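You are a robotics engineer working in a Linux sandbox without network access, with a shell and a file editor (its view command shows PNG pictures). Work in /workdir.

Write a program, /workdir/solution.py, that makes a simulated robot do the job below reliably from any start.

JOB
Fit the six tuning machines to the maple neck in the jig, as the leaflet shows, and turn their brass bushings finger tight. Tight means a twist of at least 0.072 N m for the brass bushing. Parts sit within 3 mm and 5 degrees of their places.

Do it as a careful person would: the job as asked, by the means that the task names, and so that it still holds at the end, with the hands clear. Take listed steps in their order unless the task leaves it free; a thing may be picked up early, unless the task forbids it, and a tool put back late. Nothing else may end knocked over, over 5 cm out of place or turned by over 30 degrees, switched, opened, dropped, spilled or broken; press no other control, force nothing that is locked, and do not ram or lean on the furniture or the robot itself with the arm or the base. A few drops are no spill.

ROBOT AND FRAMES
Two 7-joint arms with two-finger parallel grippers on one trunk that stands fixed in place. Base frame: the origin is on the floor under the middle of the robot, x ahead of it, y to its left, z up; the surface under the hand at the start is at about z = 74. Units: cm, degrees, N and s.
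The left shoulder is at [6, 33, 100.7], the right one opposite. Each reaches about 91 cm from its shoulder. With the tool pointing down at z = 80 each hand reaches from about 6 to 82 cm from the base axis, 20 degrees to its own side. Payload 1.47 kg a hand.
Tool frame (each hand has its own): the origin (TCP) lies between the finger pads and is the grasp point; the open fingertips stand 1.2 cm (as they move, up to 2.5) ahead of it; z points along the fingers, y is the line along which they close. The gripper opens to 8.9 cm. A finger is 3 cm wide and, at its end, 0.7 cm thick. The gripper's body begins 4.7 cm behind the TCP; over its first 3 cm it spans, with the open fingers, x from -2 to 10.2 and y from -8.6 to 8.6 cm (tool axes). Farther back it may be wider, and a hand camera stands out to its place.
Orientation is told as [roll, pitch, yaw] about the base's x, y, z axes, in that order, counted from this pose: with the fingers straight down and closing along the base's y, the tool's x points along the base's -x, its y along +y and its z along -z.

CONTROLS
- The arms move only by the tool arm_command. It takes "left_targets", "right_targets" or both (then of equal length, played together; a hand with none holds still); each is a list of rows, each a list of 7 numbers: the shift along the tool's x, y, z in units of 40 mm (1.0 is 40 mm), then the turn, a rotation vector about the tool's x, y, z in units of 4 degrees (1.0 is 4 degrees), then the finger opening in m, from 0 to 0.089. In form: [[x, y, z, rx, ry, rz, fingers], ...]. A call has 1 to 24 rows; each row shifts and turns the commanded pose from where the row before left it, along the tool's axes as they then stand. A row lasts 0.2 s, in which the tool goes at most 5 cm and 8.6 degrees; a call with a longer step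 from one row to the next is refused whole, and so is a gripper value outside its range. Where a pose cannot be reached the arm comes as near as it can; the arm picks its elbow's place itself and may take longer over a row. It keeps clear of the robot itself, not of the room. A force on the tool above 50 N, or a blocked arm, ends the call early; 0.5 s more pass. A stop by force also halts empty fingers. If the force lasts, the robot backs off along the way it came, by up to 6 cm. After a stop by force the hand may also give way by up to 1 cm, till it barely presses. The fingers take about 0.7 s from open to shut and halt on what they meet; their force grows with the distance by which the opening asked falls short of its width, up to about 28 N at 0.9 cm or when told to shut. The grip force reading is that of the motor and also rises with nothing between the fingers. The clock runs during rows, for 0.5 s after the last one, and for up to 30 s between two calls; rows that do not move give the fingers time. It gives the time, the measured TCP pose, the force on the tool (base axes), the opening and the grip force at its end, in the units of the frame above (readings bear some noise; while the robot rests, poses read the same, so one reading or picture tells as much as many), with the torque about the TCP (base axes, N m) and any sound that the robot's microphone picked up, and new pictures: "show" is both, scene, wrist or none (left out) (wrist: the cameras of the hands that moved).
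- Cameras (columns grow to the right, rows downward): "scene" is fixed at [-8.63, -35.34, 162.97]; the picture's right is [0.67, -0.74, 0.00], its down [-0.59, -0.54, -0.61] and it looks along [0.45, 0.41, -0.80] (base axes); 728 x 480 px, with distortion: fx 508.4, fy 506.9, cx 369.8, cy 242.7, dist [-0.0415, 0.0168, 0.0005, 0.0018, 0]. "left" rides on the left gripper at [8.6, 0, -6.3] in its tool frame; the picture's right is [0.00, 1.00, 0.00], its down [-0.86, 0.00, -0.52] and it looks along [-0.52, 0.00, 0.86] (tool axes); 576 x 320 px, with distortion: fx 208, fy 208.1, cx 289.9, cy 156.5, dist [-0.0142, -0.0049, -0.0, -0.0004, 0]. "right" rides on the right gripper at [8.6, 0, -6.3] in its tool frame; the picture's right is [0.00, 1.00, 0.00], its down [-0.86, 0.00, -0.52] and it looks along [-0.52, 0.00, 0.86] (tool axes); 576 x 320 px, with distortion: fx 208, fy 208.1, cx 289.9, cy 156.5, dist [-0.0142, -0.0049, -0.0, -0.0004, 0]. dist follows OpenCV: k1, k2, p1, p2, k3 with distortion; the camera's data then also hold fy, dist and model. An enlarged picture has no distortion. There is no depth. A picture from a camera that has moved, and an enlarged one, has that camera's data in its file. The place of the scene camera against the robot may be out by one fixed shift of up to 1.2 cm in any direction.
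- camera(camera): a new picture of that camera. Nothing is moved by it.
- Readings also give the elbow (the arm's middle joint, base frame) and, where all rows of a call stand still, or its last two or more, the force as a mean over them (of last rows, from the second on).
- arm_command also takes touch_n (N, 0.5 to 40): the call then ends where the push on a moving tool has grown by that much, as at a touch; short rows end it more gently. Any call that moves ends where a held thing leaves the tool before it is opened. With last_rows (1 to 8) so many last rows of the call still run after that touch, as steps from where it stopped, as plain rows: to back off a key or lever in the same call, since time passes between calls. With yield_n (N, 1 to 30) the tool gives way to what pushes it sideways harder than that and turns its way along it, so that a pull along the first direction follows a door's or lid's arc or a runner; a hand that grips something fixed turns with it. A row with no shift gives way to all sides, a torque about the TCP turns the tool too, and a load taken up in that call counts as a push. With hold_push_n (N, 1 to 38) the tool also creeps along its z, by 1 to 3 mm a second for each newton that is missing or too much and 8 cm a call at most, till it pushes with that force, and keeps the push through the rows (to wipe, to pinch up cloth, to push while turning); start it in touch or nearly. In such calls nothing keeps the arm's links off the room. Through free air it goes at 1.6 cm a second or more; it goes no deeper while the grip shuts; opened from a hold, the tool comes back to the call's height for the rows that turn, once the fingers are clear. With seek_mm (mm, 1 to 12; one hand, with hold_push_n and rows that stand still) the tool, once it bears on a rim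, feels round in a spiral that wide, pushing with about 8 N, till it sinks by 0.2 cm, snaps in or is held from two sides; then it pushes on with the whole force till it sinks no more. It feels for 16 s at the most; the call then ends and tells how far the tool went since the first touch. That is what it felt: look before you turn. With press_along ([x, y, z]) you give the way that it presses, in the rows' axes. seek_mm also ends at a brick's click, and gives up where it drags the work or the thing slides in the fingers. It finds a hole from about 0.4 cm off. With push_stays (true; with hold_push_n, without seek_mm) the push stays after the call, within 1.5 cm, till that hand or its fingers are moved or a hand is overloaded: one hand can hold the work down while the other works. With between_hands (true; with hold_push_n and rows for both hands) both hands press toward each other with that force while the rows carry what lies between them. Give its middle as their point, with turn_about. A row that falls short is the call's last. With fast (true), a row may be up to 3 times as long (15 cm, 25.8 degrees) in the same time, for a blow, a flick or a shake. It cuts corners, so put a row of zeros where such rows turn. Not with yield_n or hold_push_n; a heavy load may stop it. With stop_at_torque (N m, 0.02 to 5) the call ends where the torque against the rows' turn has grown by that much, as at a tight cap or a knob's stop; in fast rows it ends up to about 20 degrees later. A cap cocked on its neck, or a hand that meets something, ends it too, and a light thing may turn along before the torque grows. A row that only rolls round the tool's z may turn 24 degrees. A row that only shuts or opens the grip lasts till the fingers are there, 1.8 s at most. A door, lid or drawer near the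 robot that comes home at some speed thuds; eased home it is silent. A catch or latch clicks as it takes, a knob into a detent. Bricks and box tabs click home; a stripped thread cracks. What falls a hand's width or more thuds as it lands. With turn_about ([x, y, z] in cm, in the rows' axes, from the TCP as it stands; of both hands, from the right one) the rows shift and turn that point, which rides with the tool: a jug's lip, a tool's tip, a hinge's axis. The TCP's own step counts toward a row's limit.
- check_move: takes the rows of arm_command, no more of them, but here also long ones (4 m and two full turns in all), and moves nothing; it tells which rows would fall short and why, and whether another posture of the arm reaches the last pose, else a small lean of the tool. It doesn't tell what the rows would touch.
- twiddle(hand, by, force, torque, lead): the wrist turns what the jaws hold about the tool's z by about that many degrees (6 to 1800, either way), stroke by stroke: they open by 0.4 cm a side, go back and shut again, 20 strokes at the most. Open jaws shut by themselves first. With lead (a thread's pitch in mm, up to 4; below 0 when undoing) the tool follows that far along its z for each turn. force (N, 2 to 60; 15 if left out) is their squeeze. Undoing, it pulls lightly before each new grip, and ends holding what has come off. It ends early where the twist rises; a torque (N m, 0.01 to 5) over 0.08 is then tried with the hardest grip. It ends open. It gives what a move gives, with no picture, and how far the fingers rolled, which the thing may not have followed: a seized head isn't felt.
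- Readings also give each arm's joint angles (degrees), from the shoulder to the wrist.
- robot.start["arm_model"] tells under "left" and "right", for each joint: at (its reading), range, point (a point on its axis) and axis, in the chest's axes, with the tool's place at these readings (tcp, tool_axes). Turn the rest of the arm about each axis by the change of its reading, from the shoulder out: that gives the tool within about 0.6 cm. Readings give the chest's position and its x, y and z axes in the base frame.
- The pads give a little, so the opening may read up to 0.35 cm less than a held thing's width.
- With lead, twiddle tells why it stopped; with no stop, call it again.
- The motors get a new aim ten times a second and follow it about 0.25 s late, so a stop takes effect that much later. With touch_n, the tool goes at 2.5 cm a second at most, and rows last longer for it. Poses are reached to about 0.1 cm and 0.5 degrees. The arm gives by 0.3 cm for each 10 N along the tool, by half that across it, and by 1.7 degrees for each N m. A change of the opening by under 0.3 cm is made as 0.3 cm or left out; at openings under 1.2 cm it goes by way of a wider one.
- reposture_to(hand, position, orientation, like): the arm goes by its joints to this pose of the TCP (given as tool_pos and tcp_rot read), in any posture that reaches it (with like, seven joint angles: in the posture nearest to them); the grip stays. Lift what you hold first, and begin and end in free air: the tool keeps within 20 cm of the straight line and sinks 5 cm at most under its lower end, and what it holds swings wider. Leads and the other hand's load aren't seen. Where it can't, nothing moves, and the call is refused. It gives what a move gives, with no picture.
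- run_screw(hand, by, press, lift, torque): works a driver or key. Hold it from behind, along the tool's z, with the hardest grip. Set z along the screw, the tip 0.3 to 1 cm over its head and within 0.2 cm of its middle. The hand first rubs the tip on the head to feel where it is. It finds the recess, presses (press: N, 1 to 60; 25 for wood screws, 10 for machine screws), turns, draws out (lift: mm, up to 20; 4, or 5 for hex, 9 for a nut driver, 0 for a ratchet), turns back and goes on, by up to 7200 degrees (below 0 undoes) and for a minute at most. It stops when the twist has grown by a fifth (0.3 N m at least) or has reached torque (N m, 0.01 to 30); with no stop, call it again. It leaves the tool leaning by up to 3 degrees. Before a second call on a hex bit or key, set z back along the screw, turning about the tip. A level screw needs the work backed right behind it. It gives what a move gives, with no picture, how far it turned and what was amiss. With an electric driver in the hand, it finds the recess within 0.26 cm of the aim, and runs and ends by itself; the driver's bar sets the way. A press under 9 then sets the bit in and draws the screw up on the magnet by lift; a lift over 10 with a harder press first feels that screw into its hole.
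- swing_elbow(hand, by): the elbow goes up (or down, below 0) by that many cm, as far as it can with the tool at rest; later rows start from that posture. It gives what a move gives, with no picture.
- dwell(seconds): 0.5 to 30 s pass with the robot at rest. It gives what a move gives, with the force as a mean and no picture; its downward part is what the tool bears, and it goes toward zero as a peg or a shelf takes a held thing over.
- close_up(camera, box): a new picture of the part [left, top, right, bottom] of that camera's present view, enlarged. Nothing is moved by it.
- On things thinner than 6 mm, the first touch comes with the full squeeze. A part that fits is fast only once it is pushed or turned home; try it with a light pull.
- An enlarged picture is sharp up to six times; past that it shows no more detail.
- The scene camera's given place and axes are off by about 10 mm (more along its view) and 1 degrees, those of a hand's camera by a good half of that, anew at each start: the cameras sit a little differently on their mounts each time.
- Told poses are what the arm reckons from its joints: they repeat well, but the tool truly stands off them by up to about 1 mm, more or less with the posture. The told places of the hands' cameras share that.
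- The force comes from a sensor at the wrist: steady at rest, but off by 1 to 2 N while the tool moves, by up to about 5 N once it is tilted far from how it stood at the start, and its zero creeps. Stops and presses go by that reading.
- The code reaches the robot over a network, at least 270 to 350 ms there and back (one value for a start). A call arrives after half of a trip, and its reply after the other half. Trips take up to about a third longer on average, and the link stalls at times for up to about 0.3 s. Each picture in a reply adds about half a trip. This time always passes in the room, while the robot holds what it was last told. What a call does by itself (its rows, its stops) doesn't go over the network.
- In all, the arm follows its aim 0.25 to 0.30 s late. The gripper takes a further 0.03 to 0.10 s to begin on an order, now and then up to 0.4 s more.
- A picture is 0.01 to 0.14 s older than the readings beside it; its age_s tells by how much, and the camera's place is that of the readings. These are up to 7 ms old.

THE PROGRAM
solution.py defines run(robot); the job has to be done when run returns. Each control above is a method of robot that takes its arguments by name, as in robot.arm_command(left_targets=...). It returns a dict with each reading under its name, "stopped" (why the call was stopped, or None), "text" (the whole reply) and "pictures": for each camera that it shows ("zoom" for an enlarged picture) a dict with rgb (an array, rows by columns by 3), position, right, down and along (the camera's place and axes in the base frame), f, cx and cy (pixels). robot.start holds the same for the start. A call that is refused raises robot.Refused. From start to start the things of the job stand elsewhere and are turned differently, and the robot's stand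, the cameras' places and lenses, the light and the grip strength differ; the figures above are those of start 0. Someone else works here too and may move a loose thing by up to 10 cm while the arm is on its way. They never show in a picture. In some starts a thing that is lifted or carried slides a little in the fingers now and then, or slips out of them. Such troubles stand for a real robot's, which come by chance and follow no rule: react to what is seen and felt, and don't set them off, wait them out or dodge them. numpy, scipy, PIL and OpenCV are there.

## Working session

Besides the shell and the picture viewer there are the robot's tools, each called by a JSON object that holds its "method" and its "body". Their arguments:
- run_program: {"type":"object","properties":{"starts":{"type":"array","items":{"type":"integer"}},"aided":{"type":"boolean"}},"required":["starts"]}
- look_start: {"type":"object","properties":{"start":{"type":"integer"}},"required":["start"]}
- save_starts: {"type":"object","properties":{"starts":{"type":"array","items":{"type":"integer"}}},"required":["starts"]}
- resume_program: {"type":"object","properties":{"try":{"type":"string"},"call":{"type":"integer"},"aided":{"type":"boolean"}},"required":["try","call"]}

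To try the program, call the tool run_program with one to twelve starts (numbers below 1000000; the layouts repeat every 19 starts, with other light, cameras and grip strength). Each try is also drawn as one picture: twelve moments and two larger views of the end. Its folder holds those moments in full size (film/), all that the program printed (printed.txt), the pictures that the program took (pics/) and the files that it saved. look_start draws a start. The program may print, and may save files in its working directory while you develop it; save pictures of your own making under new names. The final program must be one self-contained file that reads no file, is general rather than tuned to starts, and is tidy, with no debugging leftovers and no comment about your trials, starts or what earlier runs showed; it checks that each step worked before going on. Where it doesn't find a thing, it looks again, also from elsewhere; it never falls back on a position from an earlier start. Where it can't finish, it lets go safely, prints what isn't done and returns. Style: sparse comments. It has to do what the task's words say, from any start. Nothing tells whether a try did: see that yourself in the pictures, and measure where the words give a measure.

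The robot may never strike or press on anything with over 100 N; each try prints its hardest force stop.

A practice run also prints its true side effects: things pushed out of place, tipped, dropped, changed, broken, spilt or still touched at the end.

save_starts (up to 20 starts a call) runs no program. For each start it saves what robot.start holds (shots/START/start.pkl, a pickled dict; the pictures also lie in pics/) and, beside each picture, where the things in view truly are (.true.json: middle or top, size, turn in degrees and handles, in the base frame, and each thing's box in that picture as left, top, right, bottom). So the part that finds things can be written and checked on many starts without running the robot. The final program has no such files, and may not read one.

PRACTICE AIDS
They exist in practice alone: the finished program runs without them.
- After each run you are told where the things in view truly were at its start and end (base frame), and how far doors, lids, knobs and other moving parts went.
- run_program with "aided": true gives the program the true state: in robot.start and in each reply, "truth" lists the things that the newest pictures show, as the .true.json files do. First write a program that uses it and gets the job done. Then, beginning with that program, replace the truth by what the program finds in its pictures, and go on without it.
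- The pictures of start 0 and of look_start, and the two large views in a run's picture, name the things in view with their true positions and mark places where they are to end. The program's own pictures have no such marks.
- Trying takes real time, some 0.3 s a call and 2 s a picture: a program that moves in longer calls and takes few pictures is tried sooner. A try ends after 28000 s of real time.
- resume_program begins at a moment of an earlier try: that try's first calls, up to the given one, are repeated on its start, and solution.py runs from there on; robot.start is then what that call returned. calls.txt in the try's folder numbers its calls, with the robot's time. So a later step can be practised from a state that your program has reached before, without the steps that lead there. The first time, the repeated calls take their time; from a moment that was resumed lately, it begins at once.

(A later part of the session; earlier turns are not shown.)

```bash
cd /workdir; cat src/g_parts.py src/j_scout.py
```

```text
# ---------------------------------------------------------------- the small parts

def resting(shape, down):
    """The pose of a thing that lies on a level plane with that side of it down."""
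    T = swing(unit(np.array(down, float)) + (1e-6, 0, 0), -UP)
    return shift(0, 0, -foot(shape, T)) @ T


def foot(shape, T):
    return carry(T, np.vstack(shape))[:, 2].min()


def outline_marks(shape, index, eye, kind, spacing):
    """Marks on the outline of one of a thing's solids, where the others leave it free."""
    marks = marks_on(silhouette(shape[index], eye), kind, spacing)
    for other in shape[:index] + shape[index + 1:]:
        marks = marks[~covered(marks[:, :3], other, eye)]
    return marks


class Tuner:
    name = "tuning machine"
    shape = [KEY] + CHROME
    anchor, middle, handle = KEY.mean(0), np.array([0.2, 1.3, 1.2]), np.array([0, 0, 2.95])
    radius, seed_size, spins = 5.2, (0.42, 1.2, 5.5), (0,)
    opening, widths = 1.8, (0.4, 0.75)
    sides = [(1, 0, 0), (-1, 0, 0), (0, -1, 0), (0, -1, 0.25), (1, -0.2, 0.27), (-1, 0.15, 0.27), (0, 0.8, 0.8)]
    rests = [np.eye(4)] + [resting([KEY] + CHROME, side) for side in sides]

    @staticmethod
    def signal(view):
        return np.clip(tint(view)[..., 0], 0, 0.5)

    @staticmethod
    def seeds(view):
        tints, light = tint(view), blur(view.rgb[..., 1], 1.0)
        table = np.median(light[like_table(tints)]) if like_table(tints).any() else 60
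        return (tints[..., 0] > 0.3) & (tints[..., 1] < 0.15) & (light > 1.1 * table)

    @staticmethod
    def paint(T):
        """Chrome shows the table on its sides."""
        case, post, stem = (carry(T, solid) for solid in CHROME)
        top = case[case[:, 2] > case[:, 2].max() - 0.6]
        return [(case, 0.25), (stem, 0.7), (top, 0.9), (carry(T, KEY), 1.0), (post, 0.45)]

    @staticmethod
    def marks(eye):
        marks = [outline_marks(Tuner.shape, 0, eye, LIGHT_INSIDE, 0.16)]
        if eye[2] > POST_TOP + 3:
            face = marks_on(at_height(CASE, 1.2), ANY_EDGE, 0.25, 0.08)
            marks += [face[~covered(face[:, :3], CHROME[1], eye, 0.15)], marks_on(ring(0.205, POST_TOP), ANY_EDGE, 0.08)]
        else:
            marks += [outline_marks(Tuner.shape, k, eye, ANY_EDGE, 0.25) for k in (1, 2)]
        return np.vstack(marks)


class Bushing:
    name = "bushing"
    shape = BRASS
    anchor = middle = handle = np.array([0, 0, 0.92])
    radius, seed_size, spins = 1.5, (0.3, 0.7, 3.8), (0, 20, 40)
    opening, widths = 2.3, (1.05, 1.65)
    rests = [resting(BRASS, side) for side in ((0, 0, -1), (0, 0, 1), (0, -1, -0.35), (0, -1, 0.35))]

    @staticmethod
    def signal(view):
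        return np.clip(tint(view)[..., 1], 0.2, 0.7)

    @staticmethod
    def seeds(view):
        return ndimage.binary_fill_holes(tint(view)[..., 1] > 0.47)

    @staticmethod
    def paint(T):
        return [(carry(T, solid), 1.0) for solid in BRASS]

    @staticmethod
    def marks(eye):
        marks = [outline_marks(BRASS, k, eye, YELLOW_INSIDE, 0.09) for k in range(3)]
        rise = unit(eye)[2]
        if abs(rise) > 0.35:
            marks.append(marks_on(ring(0.31, BUSHING_TOP if rise > 0 else 0), ANY_EDGE, 0.08))
            marks.append(marks_on(HEXAGON if rise > 0 else ring(0.43, 0), ANY_EDGE, 0.12, 0.06 if rise > 0 else 0))
        return np.vstack(marks)


class Part:
    """A loose thing at a known pose; place is the number of its post once it is fitted."""

    def __init__(self, kind, pose, score=0.0):
        self.kind, self.score, self.place, self.failures = kind, score, None, 0
        self.put(pose)

    def put(self, pose):
        self.pose, self.solids = pose, solids_of(self.kind.shape, pose)
        self.anchor, self.middle = carry(pose, self.kind.anchor), carry(pose, self.kind.middle)


def sightings(view, kind):
    """Directions from the camera to the patches that may be such a part."""
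    core, least, most = kind.seed_size
    eye = spot(view.camera)
    scale = view.picture["f"] / (eye[2] - TABLE - 1) * abs(view.camera[2, 2])
    disc = cv2.getStructuringElement(cv2.MORPH_ELLIPSE, (int(core * scale) * 2 + 1,) * 2)
    _, _, stats, middles = cv2.connectedComponentsWithStats(
        cv2.morphologyEx(kind.seeds(view).astype(np.uint8), cv2.MORPH_OPEN, disc))
    rays = []
    for area, middle in zip(stats[1:, 4], middles[1:]):
        ray = view.ray(middle)
        point = level_point(eye, ray, TABLE + 1)
        size = area / view.scale(point) ** 2 * (ray @ view.camera[:3, 2])
        if ray[2] < -0.3 and least < size < most and view.shows(point, 0.5):
            rays.append(ray)
    return rays


def level_point(eye, ray, z):
    return eye + ray * (z - eye[2]) / ray[2]


def likeness(view, kind, poses):
    """For each pose of a part, how well its painted picture correlates with the view."""
    middle = carry(poses[0], kind.anchor)
    look = swing(UP, unit(spot(view.camera) - middle))
    chart = Chart(shift(middle) @ look, (-kind.radius, kind.radius), (-kind.radius, kind.radius), kind.radius / 32)
    laid, seen = view.sample(chart.points, kind.signal(view)), view.shows(chart.points, 0.2)
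    distance = norm(spot(view.camera) - middle)
    scores = []
    for T in poses:
        pattern = np.zeros(chart.shape, np.float32)
        for solid, tone in kind.paint(T):
            local = carry(inv(chart.T), solid)
            flat = (local[:, :2] * distance / (distance - local[:, 2:])).astype(np.float32)
            chart.fill(cv2.convexHull(flat)[:, 0], tone, pattern)
        near = (cv2.dilate(pattern, np.ones((9, 9))) > 0) & seen
        a, b = blur(pattern, 0.7)[near], laid[near]
        scores.append(np.corrcoef(a, b)[0, 1] if len(a) > 50 and a.std() * b.std() > 1e-6 else 0.0)
    return np.array(scores)


def anchored(kind, rest, point, step=10):
    """A resting pose turned every way about its anchor."""
    return [shift(point) @ yawed(angle) @ shift(-carry(rest, kind.anchor)) @ rest for angle in range(0, 360, step)]


def spot_parts(view, kind, room):
    """Parts that a view shows wholly, taken to stand upright on the table."""
    eye, parts = spot(view.camera), []
    screens = room.furniture() + [solid for part in room.parts + [room.neck] for solid in part.solids
                                  if part.kind is Neck or part.place is not None]
    for ray in sightings(view, kind):
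        point = level_point(eye, ray, room.jig[2, 3] + kind.anchor[2])
        if room.on_table(point, 0.5) and not any(solid.hides(point, eye, 0.3 - solid.margin) for solid in screens):
            poses = anchored(kind, kind.rests[0], point, 10 if kind is Tuner else 360)
            scores = likeness(view, kind, poses)
            pose = poses[scores.argmax()]
            parts.append(Part(kind, pose, scores.max() * view.shows(carry(pose, np.vstack(kind.shape)), 0.3).mean()))
    kept = []
    for part in sorted(parts, key=lambda part: -part.score):
        if part.score > 0.45 and not any(overlap(part, other) for other in kept):
            kept.append(part)
    return kept


def overlap(a, b):
    return min(solid.distance(p.anchor) for p, q in ((a, b), (b, a)) for solid in q.solids) < 0.9


def meeting(views, kind, point):
    """Where the views' sightings nearest to the point cross."""
    weights, sums = 0.01 * np.eye(3), 0.01 * point
    for view in views:
        eye = spot(view.camera)
        ray = min(sightings(view, kind), key=lambda ray: norm(np.cross(ray, point - eye)), default=None)
        if ray is not None and norm(np.cross(ray, point - eye)) < 2.5:
            across = np.eye(3) - np.outer(ray, ray)
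            weights, sums = weights + across, sums + across @ eye
    return np.linalg.solve(weights, sums)


def identify(views, kind, point):
    """The way a part lies near that point, from two or more views: (pose, how well it fits)."""
    best = (None, 0.0)
    for rest, start in itertools.product(kind.rests, (meeting(views, kind, point), point)):
        poses = anchored(kind, rest, start)
        pose = poses[sum(likeness(view, kind, poses) for view in views).argmax()]
        for spin in kind.spins:
            found, share = fit(views, kind.marks, pose @ yawed(spin), [0.5, 0.5, 0.5, 4, 4, 12],
                               [0.35, 0.25, 0.15, 0.1, 0.06], kind.anchor)
            if share > best[1]:
                best = (found, share)
        if best[1] > 0.87:
            break
    return best


def settled(kind, T, floor):
    """The pose levelled and set on the table or the peg board, where it is near to that."""
    if min(tilt(T), 180 - tilt(T)) < 6:
        pivot = shift(carry(T, kind.middle))
        T = pivot @ swing(T[:3, 2], np.sign(T[2, 2]) * UP) @ inv(pivot) @ T
    height = foot(kind.shape, T) - floor
    return shift(0, 0, next((level - height for level in (0, PEG_BOARD) if abs(level - height) < 0.45), 0)) @ T


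def peg_boards(view, room):
    """Patches of bare wood on the table, as obstacles."""
    near, far, right, left = room.edges
    chart = Chart(room.jig @ shift(0, 0, PEG_BOARD), (near + 0.5, far - 1), (right + 1, left - 1), 0.4)
    tints = view.sample(chart.points, tint(view))
    wood = view.shows(chart.points, 1.0) & (tints[..., 0] > 0.22) & (tints[..., 1] > 0.15)
    for solid in room.furniture() + room.neck.solids:
        wood &= ~solid.hides(chart.points, spot(view.camera), 1.0)
    labels, count = ndimage.label(ndimage.binary_opening(wood, np.ones((7, 7))))
    return [Solid(prism(chart.points[labels == k], room.jig[2, 3] - 1, room.jig[2, 3] + PEG_BOARD - 0.3))
            for k in range(1, count + 1)]


# ---------------------------------------------------------------- looking around

class Scout:
    """Keeps track of the things on the table with the hand cameras."""

    def __init__(self, robot):
        self.robot, self.room = robot, Room()
        self.left, self.right = Arm(robot, "left", self.room), Arm(robot, "right", self.room)
        self.arms = (self.left, self.right)
        self.missed = None

    def use(self, arm):
        """Get the other arm out of the way."""
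        (self.right if arm is self.left else self.left).park()
        return arm

    def arms_for(self, point):
        return self.arms if point[1] > 17 else self.arms[::-1]

    def find_the_jig(self):
        views = [View(self.robot.start["pictures"][arm.name], arm.eye, arm.opening) for arm in self.arms]
        for x in (38, 50, 30, None):
            score, jig = max((find_jig(view, (52, 0), 36) for view in views), key=lambda found: found[0])
            if score > 0.45:
                return jig, views
            if x is None:
                raise Trouble("the jig is nowhere to be seen")
            views = []
            for arm in self.arms:
                arm.move(raised(arm.pose, TABLE + 34), tool_pose((x, 18 * arm.side, TABLE + 34), 20 * arm.side, 15))
                views.append(arm.snap())

    def map_room(self, views):
        room = self.room
        room.edges = find_table(views, room.jig)
        score, leaflet = find_leaflet(views, room.jig)
        if score < 5:
            raise Trouble("the leaflet is nowhere to be seen")
        room.leaflet, _ = fit(views, lambda eye: SHEET_MARKS, leaflet, [1, 1, 0.01, 0.01, 0.01, 3], [1.0, 0.6])

    def calibrate(self, arm):
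        """Find the true place of a hand's camera from views of the jig from several sides."""
        jig, views = self.room.jig, []
        middle = carry(jig, (0, 0, PLATE_TOP))
        for yaw, pitch, aside in ((0, 14, -12), (90, 22, 0), (90, -12, 11), (-90, -8, 0), (-90, 14, -11), (-40, 5, 11)):
            views.append(arm.look(middle, 22, yaw * arm.side, pitch, 30, aside * arm.side))
        for reaches in ([1.2, 0.8, 0.5, 0.3, 0.15, 0.1], [1.8, 1.2, 0.8, 0.5, 0.5, 0.3, 0.15, 0.1]):
            arm.eye.error = np.zeros(6)
            found, share = fit(views, jig_marks, jig, [2, 2, 1, 0.05, 0.05, 3], reaches, eye=arm.eye)
            if share > 0.7:
                arm.jig = self.room.jig = shift(spot(found)) @ yawed(bearing(found[:3, 0]))
                return views
        raise Trouble(f"the {arm.name} camera could not be calibrated on the jig")

    def get_bearings(self):
        self.room.jig, views = self.find_the_jig()
        for view in views:
            view.eye.table = table_colour(view, self.room.jig)
        self.map_room(views)
        for arm in self.arms:
            self.use(arm).opening = 2.2
            arm.straighten(limit=0)
            self.calibrate(arm)
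            views.append(arm.look(carry(self.room.jig, (-2, 28 * arm.side + 10, 0)), 40, 0, 12, 200))
        self.map_room(views)
        self.locate_neck(views[2])
        self.room.clutter = [solid for view in views[2:] for solid in peg_boards(view, self.room)]
        self.search(lambda: all(len(self.loose(kind, 0.75)) >= 6 for kind in (Tuner, Bushing)), yaws=[90])

    def locate_neck(self, view=None):
        room = self.room
        for y, yaw in ((30, 0), (15, 40), (45, -40), (-20, 0), (None, None)):
            if view is not None:
                score, pose = find_neck(view, room)
                if score > 0.6:
                    pose, share = fit([view], Neck.marks, pose, [1, 1, 0.02, 0.02, 0.02, 3], [1.2, 0.8, 0.5, 0.3],
                                      Neck.middle, screens=room.furniture())
                    if share > 0.85:
                        room.neck = Part(Neck, pose)
                        return
            if y is None:
                raise Trouble("the neck is nowhere to be seen")
            point = carry(room.jig, (-6, y, 0))
            view = self.use(self.arms_for(point)[0]).look(point, 40, yaw, 12, 200)

    def loose(self, kind, score=0.0):
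        return [part for part in self.room.parts if part.kind is kind and part.place is None and part.score >= score]

    def take_in(self, view):
        room = self.room
        for kind in (Tuner, Bushing):
            for part in spot_parts(view, kind, room):
                same = [other for other in room.parts if other.kind is kind and overlap(part, other)]
                if all(other.score < part.score for other in same):
                    room.parts = [other for other in room.parts if other not in same] + [part]

    def tiles(self):
        """Points that cover the table, row after row from its right end."""
        near, far, right, left = self.room.edges
        points = [carry(self.room.jig, (x, y, 0)) for row, y in enumerate(np.arange(right + 8, left, 13))
                  for x in (far - 14, near + 12)[::(-1) ** row]]
        return [point for point in points if self.room.furniture()[len(JIG)].distance(point + UP) > -3]

    def search(self, done, around=None, yaws=(90, -90, 0)):
        """Look over the table from one side after another, till done."""
        points = self.tiles()
        if around is not None:
            nearby = [around * (1, 1, 0) + (0, y, TABLE) for y in (0, -8, 8)]
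            points = nearby + sorted(points, key=lambda point: norm(point - around))
        for yaw, point in itertools.product(yaws, points):
            if done():
                break
            arm = self.arms_for(point)[0]
            if next(arm.viewpoints(point, 27, yaw, 0, 0), None) is not None:
                self.take_in(self.use(arm).look(point, 27, yaw, 0, 40))

    def forget(self, part):
        """Drop a part that is not where it was taken to be, and look for it nearby."""
        self.room.parts.remove(part)
        self.missed = part.middle

    def next_part(self, kind):
        """Upright parts near the jig come first, and those that gave trouble last."""
        wanted = 6 - sum(part.kind is kind and part.place is not None for part in self.room.parts)
        if self.missed is not None:
            around, self.missed, looks = self.missed, None, itertools.count()
            self.search(lambda: len(self.loose(kind, 0.7)) >= wanted or next(looks) >= 4, around)
        self.search(lambda: self.loose(kind))
        if not self.loose(kind):
            raise Stuck(f"no more {kind.name} is to be found")
        return min(self.loose(kind), key=lambda part: (part.score < 0.7, part.failures // 2, tilt(part.pose) > 20,
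                                                       norm(part.middle - spot(self.room.jig))))

    def inspect(self, part):
        """See from two sides how a part lies."""
        arm, kind = self.use(self.arms_for(part.middle)[0]), part.kind
        away = bearing(part.middle - arm.shoulder) + 180
        side = np.sign(arm.wrist(arm.aim)) or 1
        views = [arm.look(part.middle, 19, away + side * angle, 0, 14) for angle in (130, 50)]
        pose, share = identify(views, kind, part.anchor)
        if share < 0.65:
            self.forget(part)
            raise Trouble(f"a {kind.name} is not where it was")
        part.put(settled(kind, pose, arm.jig[2, 3]))
        part.score = 2
        self.room.parts = [other for other in self.room.parts if other.score > 1 or not overlap(part, other)]
        for view in views:
            self.take_in(view)
```

```bash
cd /workdir; cat src/k_handle.py src/l_job.py
```

```text
# ---------------------------------------------------------------- picking up and setting down

TIP = 2.48


def held_at(point, yaw, pitch, along, depth):
    """The tool pose that has the point between its pads, that far along them and from their tips."""
    return tool_pose(point, yaw, pitch) @ shift(-along, 0, depth - TIP)


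def droop(pitch, along, depth):
    """How far the fingers' lowest corner lies under the point that they hold."""
    return abs(np.sin(np.radians(pitch))) * (1.5 + along * np.sign(pitch)) + np.cos(np.radians(pitch)) * depth


def fitting_holds(part):
    """Holds on an upright part that leave it in the camera's view, in the part's frame, the best first."""
    if part.kind is Bushing:
        return [held_at((0, 0, FLANGE_TOP + 0.1), yaw, 0, 0, 0) for yaw in range(0, 360, 60)]
    options = sorted(grid(np.arange(-195, 16, 15), (0, 15, 30, 40)), key=lambda o: abs(wrap(o[0], 180)) / 3 + o[1])
    return [held_at(Tuner.handle, yaw, pitch, 0, 0.8) for yaw, pitch in options]


def landing(kind, grip, floor):
    """The level tool pose that sets a held part down as upright as the fingers' corners allow."""
    along, _, ahead = carry(grip, kind.handle)
    poses = []
    for pitch in range(-33, 57, 2):
        T = tool_pose((0, 0, 0), 0, pitch)
        T = shift(0, 0, floor - foot(kind.shape, T @ grip)) @ T
        if carry(T @ grip, kind.handle)[2] - floor - droop(pitch, along, TIP - ahead) > 0.1:
            poses.append(T)
    return min(poses, key=lambda T: tilt(T @ grip), default=None)


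def righting_holds(part, floor):
    """Holds that let a part be set down more upright than it lies, the best first."""
    kind, handle = part.kind, carry(part.pose, part.kind.handle)
    lean = bearing(part.pose[:3, 2])
    level = min(tilt(part.pose), 180 - tilt(part.pose)) < 6
    states = np.array([tilt(rest) for rest in kind.rests] + [999])
    options = []
    for yaw, pitch, along, depth in itertools.product((lean, lean + 180), (-30, -20, -10, 0, 10, 20, 30, 40, 48, 55),
                                                      (0, -0.5, 0.5, -0.95, 0.95), (0.35, 0.75)):
        T = held_at(handle, yaw, pitch, along, depth)
        down = landing(kind, inv(T) @ part.pose, 0) if handle[2] - floor - droop(pitch, along, depth) > 0.08 else None
        if down is not None:
            result = tilt(down @ inv(T) @ part.pose)
            state = states[states > result - 16].min()
            cost = state + max(result - state, 0) + abs(pitch) / 8 + 4 * abs(along) - 4 * depth
            if state < tilt(part.pose) - 20 or state == 0:
                options += [(cost, held_at(handle, yaw + extra, pitch, along, depth))
                            for extra in (range(0, 180 if state == 0 else 360, 15) if level else [0])]
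    return [T for _, T in sorted(options, key=lambda option: option[0])]


class Handler(Scout):
    """Picks parts up, and sets them down where they can be taken properly."""

    def obstacles(self, part):
        """The things in the hand's way, with those pieces of the part that the fingers must not touch."""
        own = [part.solids[k] for k in (0, 1, 3)] if part.kind is Tuner else []
        return self.room.solids(part) + self.room.table() + own

    def pick(self, arm, part, T):
        kind, hold = part.kind, inv(part.pose) @ T
        arm.opening = kind.opening
        self.use(arm).travel(shift(0, 0, 3) @ T)
        view = arm.snap(part.middle, 12)
        pose, share = fit([view], kind.marks, part.pose, [0.3, 0.3, 0.003, 0.01, 0.01, 5], [0.3, 0.2, 0.1, 0.06],
                          kind.middle)
        if share < 0.6:
            raise Trouble(f"a {kind.name} has moved")
        part.put(pose)
        T = pose @ hold
        arm.move(shift(0, 0, 2.3) @ T)
        if arm.feel(T, 8, 0.5):
            raise Trouble(f"the fingers met something over a {kind.name}")
        arm.settle(T, 0.08)
        arm.grasp(part, kind.handle)
        arm.rise(3)

    def gauge(self, arm, view):
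        """Measure how the held part sits in the fingers; a large change is a slide along them."""
        kind, tool = arm.held.kind, view.tool
        expected = tool @ arm.grip
        pose, share = fit([view], kind.marks, expected, [0.2, 0.1, 0.004, 0.3, 1.0, 4], [0.25, 0.15, 0.1, 0.06],
                          kind.middle, axes=tool)
        if share < 0.6 or norm(carry(pose, kind.middle) - carry(expected, kind.middle)) > 0.22:
            for drop in (0.2, 0.6, 1.0):
                other, better = fit([view], kind.marks, shift(0, 0, -drop) @ expected, [0.1, 0.1, 0.5, 0.5, 8, 8],
                                    [0.5, 0.3, 0.2, 0.1, 0.06], kind.middle, axes=tool)
                if better > share - 0.02:
                    pose, share = other, better
        if share < 0.45:
            raise Trouble(f"the {kind.name} does not sit in the fingers as it should")
        arm.grip = inv(tool) @ pose

    def free_place(self, arm, part, grip):
        """A tool pose that sets the part on bare table, in easy reach of both arms."""
        room = self.room
        down = landing(part.kind, grip, arm.jig[2, 3])
        if down is None:
            return None
        down = shift(-carry(down @ grip, part.kind.middle) * (1, 1, 0)) @ down
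        solids, wish = room.solids(part), np.array([min(room.jig[0, 3] - 8, 46), room.jig[1, 3] - 14, TABLE])
        points = carry(room.jig, grid(np.arange(-30, 20, 2.5), np.arange(-45, 45, 2.5), [0.5]))
        free = room.on_table(points, 6) & (np.min([solid.distance(points) for solid in solids], 0) > 4.5)
        for point in sorted(points[free], key=lambda point: norm(point - wish))[:40]:
            for angle in (60, -60, 30, -30, 90, -90, 0, 120, -120):
                T = shift(point * (1, 1, 0)) @ yawed(bearing(point - arm.shoulder) + 180 + angle) @ down
                if arm.fits(T, part.kind.opening, solids + room.table()):
                    return T
        return None

    def set_down(self, arm):
        part = arm.held
        T = self.free_place(arm, part, arm.grip)
        if T is None:
            raise Trouble(f"there is no room to set a {part.kind.name} down")
        arm.travel(shift(0, 0, 2) @ T)
        arm.feel(shift(0, 0, -0.25) @ T, 3, 0.2)
        arm.release(part.kind.opening)
        arm.rise(4)

    def rearrange(self, part):
        """Set a part down again, more upright and easier to get at."""
        floor = self.room.jig[2, 3]
        holds, solids = righting_holds(part, floor), self.obstacles(part)
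        for T, arm in itertools.product(holds, self.arms_for(part.middle)):
            if arm.fits(T, part.kind.opening, solids) and self.free_place(arm, part, inv(T) @ part.pose) is not None:
                self.pick(arm, part, T)
                self.set_down(arm)
                return
        raise Trouble(f"a {part.kind.name} cannot be got at")

    def fetch(self, kind, goals):
        """Pick up a part in a hold that also serves at one of the goals; returns the arm."""
        part = self.next_part(kind)
        part.failures += 1
        for _ in range(6):
            self.inspect(part)
            if tilt(part.pose) < 25:
                solids = self.obstacles(part)
                for arm, hold in itertools.product(self.arms_for(part.middle), fitting_holds(part)):
                    if (arm.fits(part.pose @ hold, kind.opening, solids)
                            and any(arm.fits(goal @ hold, kind.opening, self.room.solids(part)) for goal in goals)):
                        self.pick(arm, part, part.pose @ hold)
                        return arm
            self.rearrange(part)
        raise Trouble(f"a {kind.name} would not stand upright")

    def recover(self):
        """Set down what is held and lift the hands."""
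        for arm in self.arms:
            if arm.held and not arm.holds_on():
                part = arm.held
                arm.release(part.kind.opening)
                part.put(shift(0, 0, self.room.jig[2, 3] - foot(part.kind.shape, part.pose)) @ part.pose)
            if not arm.held:
                arm.fingers(max(arm.opening, arm.read("grip_width"), 1.8))
            if arm.pose[2, 3] < TABLE + 12:
                arm.glide(raised(arm.pose, TABLE + 12), step=1.0)
            if arm.held and arm.held.kind is not Neck:
                self.set_down(arm)


# ---------------------------------------------------------------- the job

THREAD_START, TIGHT, PITCH = 4.75, 0.11, 0.1
HEAD_SOLID = [prism(HEAD, 0, HEAD_TOP)]


def post_marks(eye):
    """A post in its hole, in the frame of the neck with its origin under that hole."""
    top = FLOOR + POST_TOP - BED
    rim = marks_on(ring(0.524, HEAD_TOP, 30), DARK_INSIDE, 0.06)
    return np.vstack([rim[~covered(rim[:, :3], prism(ring(0.3, 0), HEAD_TOP, top), eye, 0.05)],
                      marks_on(ring(0.205, top), ANY_EDGE, 0.06)])


class Job(Handler):
    def fitted(self, kind, place):
        return next((part for part in self.room.parts if part.kind is kind and part.place == place), None)

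    def persist(self, step, *arguments, tries=7):
        for _ in range(tries):
            try:
                return step(*arguments)
            except (Trouble, self.robot.Refused) as trouble:
                print(f"{trouble}; trying again")
                with contextlib.suppress(Trouble, self.robot.Refused):
                    self.recover()
        raise Stuck("a step failed again and again")

    def sight_jig(self, arm, view, slack=0.1):
        things = [part for part in self.room.parts + [self.room.neck] if part is not arm.held]
        near = [solid for part in things if norm(part.anchor - spot(arm.jig)) < 30 for solid in part.solids]
        if arm.held:
            near += solids_of(arm.held.kind.shape, arm.pose @ arm.grip)
        screens = [Solid(solid.corners, 0.12) for solid in near]
        jig, share = fit([view], jig_marks, arm.jig, [slack, slack, 0.003, 0.01, 0.01, 0.3], [0.2, 0.12, 0.08],
                         screens=screens)
        return jig if share > 0.5 else arm.jig

    # ---- tuning machines

    def fit_tuner(self, place):
        arm = self.fetch(Tuner, [self.room.jig @ SEATS[place]])
        part, seat = arm.held, arm.jig @ SEATS[place]
        arm.travel(shift(0, 0, 5) @ seat @ inv(arm.grip))
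        self.gauge(arm, arm.snap(carry(arm.pose @ arm.grip, Tuner.middle), 10))
        arm.move(shift(0, 0, 4.6) @ seat @ inv(arm.grip))
        if arm.feel(shift(0, 0, 0.9) @ seat @ inv(arm.grip), 6, 0.5):
            raise Trouble("the tuning machine met something over its pocket")
        for _ in range(3):
            view = arm.snap(carry(seat, (0, 0.5, 1)), 13)
            self.gauge(arm, view)
            seat = self.sight_jig(arm, view) @ SEATS[place]
            arm.settle(shift(0, 0, 0.75) @ seat @ inv(arm.grip))
            arm.feel(shift(0, 0, -0.4) @ seat @ inv(arm.grip), 5, 0.13)
            if (inv(seat) @ arm.pose @ arm.grip)[2, 3] < 0.25:
                break
            arm.rise(0.5)
        else:
            raise Trouble("the tuning machine does not go into its pocket")
        arm.release(Tuner.opening)
        arm.rise(3.5)
        if not self.seated(arm, arm.snap(part.middle, 13), place):
            part.failures = -2
            raise Trouble("the tuning machine is not down in its pocket")
        part.put(self.room.jig @ SEATS[place])
        part.place = place

    def seated(self, arm, view, place):
        seat = self.sight_jig(arm, view) @ SEATS[place]
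        pose, share = fit([view], Tuner.marks, seat, [0.2, 0.2, 0.004, 2, 2, 4], [0.25, 0.15, 0.1, 0.06], Tuner.middle)
        corners = np.array([[0, 0, 1.2], [0, 0, POST_TOP], Tuner.anchor])
        return share > 0.5 and norm(carry(pose, corners) - carry(seat, corners), axis=1).max() < 0.28

    # ---- the neck

    def pick_neck(self):
        room, arm = self.room, self.use(self.left)
        neck, goal = room.neck, arm.jig @ shift(0, 0, BED)
        views = [arm.look(carry(neck.pose, (0, y, 2)), 23, 75, 10, 30) for y in (1, 45)]
        pose, share = fit(views, Neck.marks, neck.pose, [1, 1, 0.02, 0.02, 0.05, 3], [0.8, 0.5, 0.3, 0.15, 0.1],
                          Neck.middle, screens=room.furniture())
        if share < 0.6:
            self.locate_neck()
            raise Trouble("the neck has moved")
        neck.put(pose)
        self.take_in(arm.look(neck.middle, 25, 90, 8, 30))
        holds = [tool_pose((0, BALANCE + y, z), 90) for z, y in sorted(
            grid((2.9, 3.3, 3.6), (0, -1, 1, -2, 2)), key=lambda o: 3 * o[0] + abs(o[1]))]
        hold = next((hold for hold in holds if arm.fits(pose @ hold, Neck.opening, room.solids(neck))
                     and arm.reaches(goal @ hold)), None)
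        if hold is None:
            part = min(room.parts, key=lambda part: norm(part.middle - neck.middle))
            self.inspect(part)
            self.rearrange(part)
            raise Trouble(f"a {part.kind.name} was in the way of the fingers")
        arm.opening = Neck.opening
        arm.travel(shift(0, 0, 9) @ pose @ hold)
        pose, share = fit([arm.snap()], Neck.marks, pose, [0.3, 0.3, 0.02, 0.02, 0.02, 0.5], [0.5, 0.3, 0.15], Neck.middle)
        if share < 0.6:
            raise Trouble("the neck has moved")
        neck.put(pose)
        arm.move(shift(0, 0, 3) @ pose @ hold)
        if arm.feel(pose @ hold, 8, 0.5):
            raise Trouble("the fingers met something beside the neck")
        arm.grasp(neck, Neck.middle)
        arm.rise(2)

    def sight_neck(self, watcher):
        """The held neck's pose, from the holder's view of its board and the watcher's view of its head."""
        arm, neck = self.left, self.room.neck
        neck.put(arm.pose @ arm.grip)
        head = watcher.snap(carry(self.room.jig, (0, 0, 6)), 24)
        head.told = arm.jig @ inv(self.sight_jig(watcher, head)) @ head.told
        views = [head, arm.snap(carry(neck.pose, (0, BALANCE, BOARD_TOP)), 14)]
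        for reaches in ([0.5, 0.3, 0.15, 0.1], [1.5, 1.0, 0.7, 0.5, 0.3, 0.15, 0.1]):
            pose, share = fit(views, Neck.marks, neck.pose, [0.3, 0.5, 0.5, 2, 0.5, 1], reaches, Neck.middle)
            if share > 0.6:
                arm.grip = inv(arm.pose) @ pose
                return
        raise Trouble("the neck cannot be made out over the jig")

    def lay_neck(self):
        arm, watcher, room = self.left, self.right, self.room
        if not arm.held:
            self.pick_neck()
        neck, bed = room.neck, arm.jig @ shift(0, 0, BED)
        arm.travel(shift(0, 0, 5.2) @ bed @ inv(arm.grip), step=2.5)
        neck.put(arm.pose @ arm.grip)
        watcher.opening = 8.0
        watcher.look(carry(room.jig, (0, 1, 6)), 20, 90, 12, 24)
        for height in (4.6, 3.0):
            self.sight_neck(watcher)
            arm.settle(shift(0, 0, height + 0.3) @ bed @ inv(arm.grip), 0.1) if height > 4 else None
            if arm.feel(shift(0, 0, height) @ bed @ inv(arm.grip), 8, 0.25):
                raise Trouble("the neck met something on its way down")
        self.sight_neck(watcher)
        arm.settle(shift(0, 0, 3.0) @ bed @ inv(arm.grip))
        arm.feel(shift(0, 0, -0.5) @ bed @ inv(arm.grip), 9, 0.2)
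        if (inv(bed) @ arm.pose @ arm.grip @ shift(Neck.middle))[2, 3] > BOARD_TOP + 0.45:
            arm.rise(3)
            raise Trouble("the neck does not go down over the posts")
        arm.release(Neck.opening + 0.6)
        arm.rise(8)
        view = watcher.snap(carry(room.jig, (0, 0, 5)), 24)
        bed = self.sight_jig(watcher, view) @ shift(0, 0, BED)
        pose, share = fit([view], Neck.marks, bed, [0.3, 0.3, 0.5, 1, 1, 1], [0.4, 0.25, 0.15, 0.1], screens=[
            solid for part in room.parts if part.place is not None for solid in solids_of(CHROME[1:2], part.pose, 0.05)])
        if share < 0.5 or norm(spot(inv(bed) @ pose)) > 0.3:
            neck.put(pose)
            raise Trouble("the neck does not lie in the jig")
        neck.put(room.jig @ inv(bed @ shift(0, 0, -BED)) @ pose)
        neck.place = 0

    # ---- bushings

    def stroke_start(self, arm, axis, corner):
        """The tool pose on a bushing's flats from which the hand can roll a third of a turn, far from the leaflet."""
        solids = [solid for solid in self.room.furniture()]
        options = []
        for yaw in corner + np.arange(0, 360, 60):
            poses = [held_at(axis, yaw - angle, 0, 0, 0) for angle in range(0, 121, 20)]
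            wrists = [wrap(bearing(T[:3, 0]) - bearing(axis - arm.shoulder)) for T in poses]
            if all(arm.reaches(T) for T in poses) and np.ptp(wrists) < 130:
                options.append((min(clearance(poses, HAND, solids).min(), 3) - abs(wrists[3] + 60 * arm.side) / 200, poses[0]))
        room, T = max(options, key=lambda option: option[0], default=(-1, None))
        return T if room > -0.5 else None

    def fit_bushing(self, place):
        part = self.fitted(Bushing, place) or self.start_bushing(place)
        self.tighten(part)

    def start_bushing(self, place):
        """Slide a bushing over a post, down to the thread."""
        hole = shift(*POSTS[place], BED)
        start = self.room.jig @ hole @ shift(0, 0, THREAD_START - BED)
        arm = self.fetch(Bushing, [start @ yawed(angle) for angle in (0, 90, 180, 270)])
        part, post = arm.held, arm.jig @ hole
        above = FLOOR + POST_TOP - BED + 0.6
        T = self.stroke_start(arm, carry(post, (0, 0, 3)), 0)
        if T is None:
            raise Trouble("the hand has no room over the post")

        def over(height):
            pose = attitude(T) @ arm.grip
            return shift(carry(post, (0, 0, height)) - spot(pose)) @ attitude(T)

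        arm.travel(over(above + 1))
        for _ in range(3):
            view = arm.snap(carry(post, (0, 0, 2.8)), 8)
            self.gauge(arm, view)
            screens = solids_of(BRASS, arm.pose @ arm.grip, 0.05)
            found, share = fit([view], post_marks, post, [0.2, 0.2, 0.003, 0.01, 0.01, 0.1], [0.2, 0.12, 0.07, 0.05],
                               screens=screens)
            post = found if share > 0.5 else post
            arm.move(over(above - 0.3))
            arm.settle(over(above - 0.3))
            arm.feel(over(THREAD_START - BED - 0.4), 4, 0.16)
            if (arm.pose @ arm.grip)[2, 3] < post[2, 3] + THREAD_START - BED + 0.3:
                break
            arm.move(over(above + 1), step=1.0)
        else:
            raise Trouble("the bushing does not go over the post")
        arm.release(2.0)
        part.put(shift(carry(post, (0, 0, THREAD_START - BED))) @ yawed(tool_angles(arm.pose)[0]))
        part.place = place
        return part

    def sight_bushing(self, arm, part):
        """Where a bushing stands on its post, and how far its flange is above the neck."""
        view = arm.snap(part.middle, 8)
        head = arm.jig[2, 3] + BED + HEAD_TOP
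        post = solids_of(CHROME[1:2], shift(part.pose[0, 3], part.pose[1, 3], head - 2.6), 0.03)[0]

        def marks(eye):
            rows = Bushing.marks(eye)
            return rows[(rows[:, 2] > 0.83) & ~post.hides(carry(part.pose, rows[:, :3]), spot(view.camera), 0.03)]

        pose, share = max((fit([view], marks, part.pose @ yawed(spin), [0.02, 0.02, 0.5, 0.5, 0.5, 15],
                               [0.35, 0.2, 0.1, 0.06], Bushing.middle) for spin in Bushing.spins), key=lambda f: f[1])
        if share < 0.5:
            self.room.parts.remove(part)
            self.missed = part.middle
            raise Trouble("the bushing is not on its post")
        part.put(pose)
        return pose[2, 3] + 0.84 - head

    def tighten(self, part):
        """Run a bushing down in strokes of a third of a turn, then twist it tight."""
        arm = next((arm for arm in sorted(self.arms, key=lambda arm: norm(spot(arm.pose) - part.middle))
                    if self.stroke_start(arm, part.middle, 0) is not None), None)
        if arm is None:
            raise Stuck("no hand can turn a bushing there")
        T = self.stroke_start(arm, carry(part.pose, (0, 0, FLANGE_TOP + 0.12)), bearing(part.pose[:3, 0]))
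        arm.opening = 2.0
        if norm(spot(arm.pose) - spot(T)) > 1:
            self.use(arm).travel(shift(0, 0, 2.5) @ T)
            self.sight_bushing(arm, part)
            T = self.stroke_start(arm, carry(part.pose, (0, 0, FLANGE_TOP + 0.12)), bearing(part.pose[:3, 0]))
            arm.move(shift(0, 0, 2) @ T)
            arm.feel(T, 6, 0.4)
        arm.move(T)
        lowest = arm.jig[2, 3] + BED + HEAD_TOP + 0.16 + 0.08 + TIP
        for _ in range(27):
            if not Bushing.widths[0] < arm.fingers(0.6) < Bushing.widths[1]:
                raise Trouble("the fingers do not hold the bushing")
            stopped = arm.roll(120, stop_at_torque=0.06)
            arm.fingers(2.0)
            if stopped:
                break
            arm.roll(-120)
            T = raised(T, max(T[2, 3] - PITCH / 3, lowest))
            arm.move(T)
        for _ in range(4):
            reply = self.robot.twiddle(hand=arm.name, by=60, force=15, torque=TIGHT, lead=10 * PITCH)
            arm.note(reply)
            if "rose to the torque" in reply["text"]:
                break
        arm.opening = 2.0
        part.put(raised(part.pose, arm.jig[2, 3] + BED + HEAD_TOP - 0.84))
        arm.rise(2.5)
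        if self.sight_bushing(arm, part) > 0.25 or "rose to the torque" not in reply["text"]:
            raise Trouble("the bushing is not tight")


def run(robot):
    job = Job(robot)
    steps = ([("finding the things", job.get_bearings)]
             + [(f"tuning machine {k + 1}", job.fit_tuner, k) for k in range(6)] + [("the neck", job.lay_neck)]
             + [(f"bushing {k + 1}", job.fit_bushing, k) for k in range(6)])
    try:
        while steps:
            job.persist(*steps[0][1:])
            steps.pop(0)
    except Stuck as reason:
        print(f"{reason}; not done: {', '.join(step[0] for step in steps)}")
    for arm in job.arms:
        with contextlib.suppress(Trouble, robot.Refused):
            arm.park()
```

```bash
cd /workdir; cat dev/spy.py dev/build.sh dev/data.py dev/mock.py dev/mont.py; ls runs | tail -30; df -h /workdir | tail -1; nproc; free -g
```

```text
# ---- dev logging
import pickle, time, traceback, sys, builtins
_LOGF=open('log.txt','a',buffering=1); _PICS=open('pics.pkl','ab'); _ST={'clock':0,'n':0,'truth':None,'t0':time.time()}
def log(*a): builtins.print('%4.0f'%_ST['clock'],*a,file=_LOGF)
def print(*a):
    log('PRINT',*a); builtins.print('%.0f'%_ST['clock'],*a)
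def pz(T): return '%s y%.1f t%.1f'%(spot(T).round(2),bearing(T[:3,0]),tilt(T))
_note=Arm.note
def note_spy(self,reply,aim=None):
    r=_note(self,reply,aim); _ST['clock']=reply['clock']
    extra=[l for l in reply['text'].split('\n') if not l.startswith(('left_','right_','chest','clock')) and 'joints allow' not in l]
    miss=(spot(self.pose)-spot(aim)).round(2) if aim is not None else ''
    log('   mv',self.name[0],spot(self.pose).round(2),tool_angles(self.pose).round(1),'u%.0f'%self.wrist(self.pose),'J',*np.round(self.read('joint angles')).astype(int),'w',self.read('grip_width'),'F',self.read('ft_force'),'M',self.read('wrist_torque'),'miss',miss,extra or '')
    return r
Arm.note=note_spy
_view=View.__init__
def view_spy(self,picture,eye,opening):
    _view(self,picture,eye,opening); _ST['n']+=1; self.n=_ST['n']
    p=dict(picture); p['rgb']=cv2.imencode('.jpg',p['rgb'],[1,97,cv2.IMWRITE_JPEG_SAMPLING_FACTOR,cv2.IMWRITE_JPEG_SAMPLING_FACTOR_444])[1]
    who=[f.name for f in traceback.extract_stack()[-6:-1] if f.name not in('snap','look','<listcomp>','persist')]
    pickle.dump(dict(n=self.n,picture=p,eye=dict(vars(eye)),opening=opening,who=who,truth=_ST['truth'],clock=_ST['clock']),_PICS); _PICS.flush()
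    log('  pic',self.n,who[-1])
View.__init__=view_spy
_fit=fit
def fit(views,marks_of,T,slack,reaches,about=(0,0,0),**k):
    P,s=_fit(views,marks_of,T,slack,reaches,about,**k); who=traceback.extract_stack()[-2].name
    if who!='identify':
        ax=k.get('axes',np.eye(4))[:3,:3]
        log('  fit',who,[v.n for v in views],'%.2f'%s,pz(P),'d',((carry(P,about)-carry(T,about))@ax).round(2),(rotvec(P@inv(T))@ax).round(1))
        pickle.dump(dict(fit=who,views=[v.n for v in views],T=T,P=P,share=s,errors=[v.eye.error.copy() for v in views],told=[v.told for v in views],marks=[marks_of(carry(inv(P),spot(v.camera))) for v in views]),_PICS); _PICS.flush()
    return P,s
_identify=identify
def identify(views,kind,point):
    P,s=_identify(views,kind,point)
    log('  identify',kind.name,[v.n for v in views],'%.2f'%s,pz(P) if P is not None else None,'foot %.2f'%foot(kind.shape,P) if P is not None else '')
    if P is not None: pickle.dump(dict(fit='identify',views=[v.n for v in views],T=P,P=P,share=s,errors=[v.eye.error.copy() for v in views],told=[v.told for v in views],marks=[kind.marks(carry(inv(P),spot(v.camera))) for v in views]),_PICS)
    return P,s
class Tap:
    def __init__(self,robot): self._r=robot; self.calls=0
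    def __getattr__(self,name):
        a=getattr(self._r,name)
        if name in('start','Refused') or not callable(a): return a
        def call(**k):
            self.calls+=1; r=a(**k)
            if r.get('truth') and name in('camera','close_up'):
                _ST['truth']=r['truth']
                hand=[(t['name'][:4],t['centre'],t['yaw'],t['tilt']) for t in r['truth'] if t['name'][0] in 'tbm' and t['foot_top_z'][0]>75.2 and (t['name'][0]!='t' or t['foot_top_z'][0]>76.5 or t['tilt']>1)]
                if hand: log('  truth',*hand)
            return r
        return call
_persist=Job.persist
def persist_spy(self,step,*a,**k):
    log('STEP',step.__name__,a,'call',self.robot.calls,'real %.0f'%(time.time()-_ST['t0']))
    try:
        st=dict(room=self.room,missed=self.missed,arms={m.name:{k:v for k,v in vars(m).items() if k not in('robot','reading')} for m in self.arms})
        open('state_%d.txt'%self.robot.calls,'w').write(freeze(st))
    except Exception as e: log('state',e)
    if STOP_AT and STOP_AT==(step.__name__,*a): raise Stuck('dev stop')
    r=_persist(self,step,*a,**k)
    if step.__name__=='get_bearings':
        for m in self.arms: log('CAL',m.name,m.eye.error.round(2),pz(m.jig))
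        log('PARTS',[(p.kind.name[0],p.middle[:2].round(1).tolist(),round(p.score,2)) for p in self.room.parts],'clutter',[(s.corners.min(0).round().tolist(),s.corners.max(0).round().tolist()) for s in self.room.clutter])
    return r
Job.persist=persist_spy
import io,base64,zlib
class _P(pickle.Pickler):
    def persistent_id(self,o): return o.__name__ if isinstance(o,type) and o.__name__ in('Room','Part','Solid','Eye','Tuner','Bushing','Neck') else None
    def reducer_override(self,o):
        if type(o).__name__ in('Room','Part','Solid','Eye'): return (object.__new__,(type(o),),dict(vars(o)))
        return NotImplemented
class _U(pickle.Unpickler):
    def persistent_load(self,n): return globals()[n]
def freeze(o): b=io.BytesIO(); _P(b).dump(o); return base64.b64encode(zlib.compress(b.getvalue())).decode()
def thaw(s): return _U(io.BytesIO(zlib.decompress(base64.b64decode(s)))).load()
STOP_AT=None; STATE=None; SKIP=0
_run=run
def run(robot):
    np.set_printoptions(suppress=True,linewidth=200)
    try: _run(Tap(robot))
    finally: log('END real %.0f'%(time.time()-_ST['t0'])); builtins.print('clock %.0f real %.0f'%(_ST['clock'],time.time()-_ST['t0']))
#!/bin/bash
# usage: build.sh [extra dev files appended]
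cd /workdir; cat src/*.py > dev/sol.py; cat dev/sol.py "$@" > solution.py
from sol import *
import pickle,glob,time,sys
def load(path):
    d=pickle.load(open(path,'rb')); eyes={}
    for h,v in d['eyes'].items():
        e=Eye.__new__(Eye); vars(e).update(v); eyes[h]=e
    for r in d['log']:
        p=dict(r['picture']); p['rgb']=cv2.imdecode(p['rgb'],1); r['view']=View(p,eyes[r['hand']],r['opening'])
    d['eyes']=eyes; room=Room(); vars(room).update(d['room']); d['room']=room; d['name']=path.split('/')[-2]
    return d
def sheet(ims,cols,out='/tmp/m.png',scale=1):
    ims=[cv2.resize(np.clip(i,0,255).astype(np.uint8),None,fx=scale,fy=scale,interpolation=cv2.INTER_AREA) for i in ims]
    ims=[np.dstack([i]*3) if i.ndim==2 else i for i in ims]
    h=max(i.shape[0] for i in ims); w=max(i.shape[1] for i in ims)
    M=np.zeros((h*((len(ims)+cols-1)//cols),w*cols,3),np.uint8)
    for k,i in enumerate(ims): M[k//cols*h:k//cols*h+i.shape[0],k%cols*w:k%cols*w+i.shape[1]]=i
    cv2.imwrite(out,M[...,::-1])
from layouts import *
class Mock:
    def __init__(self,s):
        self.start=pickle.load(open(f'/workdir/shots/{s}/start.pkl','rb')); self.r={k:v for k,v in self.start.items() if k!='pictures'}
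        self.T={h:start_view(self.start,h).tool for h in('left','right')}; self.rows=0; self.calls=0
    def arm_command(self,**k):
        self.calls+=1
        for h in self.T:
            for r in k.get(h+'_targets',[]):
                assert norm(r[:3])*4<=5 and norm(r[3:6])*4<=8.6,r
                self.T[h]=self.T[h]@shift(np.array(r[:3])*4)@turn(np.array(r[3:6])*4); self.r[h+'_grip_width']=r[6]*100; self.rows+=1
            self.r[h+'_tool_pos']=spot(self.T[h]).tolist(); self.r[h+'_tcp_rot']=tool_angles(self.T[h])[::-1].tolist()
        return dict(self.r)
def setup(s):
    m=Mock(s); job=Job(m); job.room.jig,views=job.find_the_jig()
    for v in views: v.eye.table=table_colour(v,job.room.jig)
    job.map_room(views); return m,job
if __name__=='__main__':
  Arm.snap=lambda self,*a,**k:None
  for s in range(19):
    m,job=setup(s); t=time.time(); out=[]
    for arm in job.arms:
        job.use(arm).fingers(2.2); mid=carry(job.room.jig,(0,0,PLATE_TOP))
        for yaw,pitch in ((0, 14), (90, 22), (90, -14), (-90, -8), (-90, 14)):
            try: arm.look(mid,22,yaw*arm.side,pitch,30); a=tool_angles(arm.pose); out.append('%d/%d/%d'%(a[0],a[1],norm(spot(arm.pose@arm.eye.mount)-mid)))
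            except Trouble as e: out.append(str(e))
        arm.look(carry(job.room.jig, (-2, 28 * arm.side + 10, 0)), 40, 0, 12, 200); out.append('|')
    print(s,spot(job.room.jig)[:2].round(),*out,m.rows,'%.1f'%(time.time()-t))
import sys
from PIL import Image, ImageDraw
def mont(out, files, cols=2, rot=0, scale=1.0, label=True):
    ims=[Image.open(f).convert("RGB").rotate(rot) for f in files]
    ims=[i.resize((int(i.width*scale),int(i.height*scale)),Image.LANCZOS) for i in ims]
    w=max(i.width for i in ims); h=max(i.height for i in ims)
    rows=(len(ims)+cols-1)//cols
    M=Image.new("RGB",(w*cols,h*rows))
    for k,i in enumerate(ims):
        if label: ImageDraw.Draw(i).text((3,3),files[k].split("/")[-1],fill=(255,255,0))
        M.paste(i,((k%cols)*w,(k//cols)*h))
    M.save(out)
if __name__=="__main__":
    out=sys.argv[1]; cols=int(sys.argv[2]); rot=int(sys.argv[3]); scale=float(sys.argv[4])
    mont(out, sys.argv[5:], cols, rot, scale)
010_start0
011_start0
012_start0
012_start3
013_start0
013_start1
013_start18
013_start3
014_start0
014_start17
014_start18
014_start2
014_start3
014_start6
015_start0
016_start100
016_start101
016_start102
016_start103
016_start104
016_start105
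016_start106
016_start107
016_start109
016_start110
016_start111
016_start99
017_start0
017_start2
017_start8
/dev/vda        252G  2.3G   79G   3% /
2
               total        used        free      shared  buff/cache   available
Mem:               3           0           3           0           0           3
Swap:              0           0           0
```

```bash
cd /workdir; mkdir -p bak; cp -r src bak/src_0035; ls runs/017_start8 runs/017_start8/film | head -60; grep -v '   mv' runs/017_start8/log.txt | awk '$1>=440' | cut -c1-220 | head -120
```

```text
runs/017_start8:
calls.txt
film
film.png
log.txt
pics
pics.pkl
printed.txt
solution.py
state_0.txt
state_101.txt
state_124.txt
state_146.txt
state_169.txt
state_193.txt
state_229.txt
state_57.txt
state_79.txt

runs/017_start8/film:
00_0s.png
01_23s.png
02_53s.png
03_82s.png
04_115s.png
05_155s.png
06_195s.png
07_242s.png
08_306s.png
09_380s.png
10_470s.png
11_566s.png
 443   truth ('mapl', [48.5, 34.6, 79.0], -90.0, 0)
 443   pic 73 inspect
 443   identify bushing [72, 73] 0.84 [40.06  7.52 74.26] y59.1 t2.7 foot 74.24
 443 PRINT a bushing cannot be got at; trying again
 453   truth ('mapl', [48.5, 34.6, 79.0], -90.0, 0)
 453   pic 74 inspect
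 456   truth ('mapl', [48.5, 34.6, 79.0], -90.0, 0)
 456   pic 75 inspect
 456   identify bushing [74, 75] 0.82 [40.01  7.51 74.22] y1.5 t1.4 foot 74.21
 456 PRINT a bushing cannot be got at; trying again
 466   truth ('mapl', [48.5, 34.6, 79.0], -90.0, 0)
 466   pic 76 inspect
 470   truth ('mapl', [48.5, 34.6, 79.0], -90.0, 0)
 470   pic 77 inspect
 470   identify bushing [76, 77] 0.91 [43.34 -4.06 74.23] y91.6 t0.4 foot 74.23
 474   truth ('mapl', [48.5, 34.6, 79.0], -90.0, 0)
 474   pic 78 pick
 474   fit pick [78] 0.97 [43.32 -4.07 74.24] y91.5 t0.0 d [-0.02  0.   -0.  ] [ 0.   0.  -0.1]
 485 PRINT the bushing slipped out of the fingers; trying again
 493   truth ('mapl', [48.5, 34.6, 79.0], -90.0, 0)
 493   pic 79 inspect
 497   truth ('mapl', [48.5, 34.6, 79.0], -90.0, 0)
 497   pic 80 inspect
 497   identify bushing [79, 80] 0.91 [43.96  4.67 75.29] y83.7 t106.9 foot 74.26
 497 PRINT a bushing cannot be got at; trying again
 507   truth ('mapl', [48.5, 34.6, 79.0], -90.0, 0)
 507   pic 81 inspect
 511   truth ('mapl', [48.5, 34.6, 79.0], -90.0, 0)
 511   pic 82 inspect
 511   identify bushing [81, 82] 0.99 [53.77 -5.03 74.23] y99.1 t1.1 foot 74.22
 515   truth ('mapl', [48.5, 34.6, 79.0], -90.0, 0)
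 515   pic 83 pick
 515   fit pick [83] 0.98 [53.83 -5.07 74.24] y99.4 t0.0 d [ 0.04 -0.03  0.  ] [0.  0.  0.3]
 521 PRINT the fingers missed the bushing; trying again
 528   truth ('mapl', [48.5, 34.6, 79.0], -90.0, 0)
 528   pic 84 inspect
 532   truth ('mapl', [48.5, 34.6, 79.0], -90.0, 0)
 532   pic 85 inspect
 532   identify bushing [84, 85] 0.00 None 
 532 PRINT a bushing is not where it was; trying again
 540   truth ('mapl', [48.5, 34.6, 79.0], -90.0, 0)
 540   pic 86 search
 542   truth ('mapl', [48.5, 34.6, 79.0], -90.0, 0)
 542   pic 87 inspect
 545   truth ('mapl', [48.5, 34.6, 79.0], -90.0, 0)
 545   pic 88 inspect
 545   identify bushing [87, 88] 0.93 [56.6  -4.35 75.77] y-128.7 t178.7 foot 74.26
 549   truth ('mapl', [48.5, 34.6, 79.0], -90.0, 0)
 549   pic 89 pick
 549   fit pick [89] 0.99 [56.64 -4.35 75.74] y-129.4 t180.0 d [ 0.02 -0.01 -0.  ] [-0.   0.  -0.6]
 557 PRINT the fingers missed the bushing; trying again
 562 PRINT a step failed again and again; not done: bushing 1, bushing 2, bushing 3, bushing 4, bushing 5, bushing 6
 566 END real 447
```

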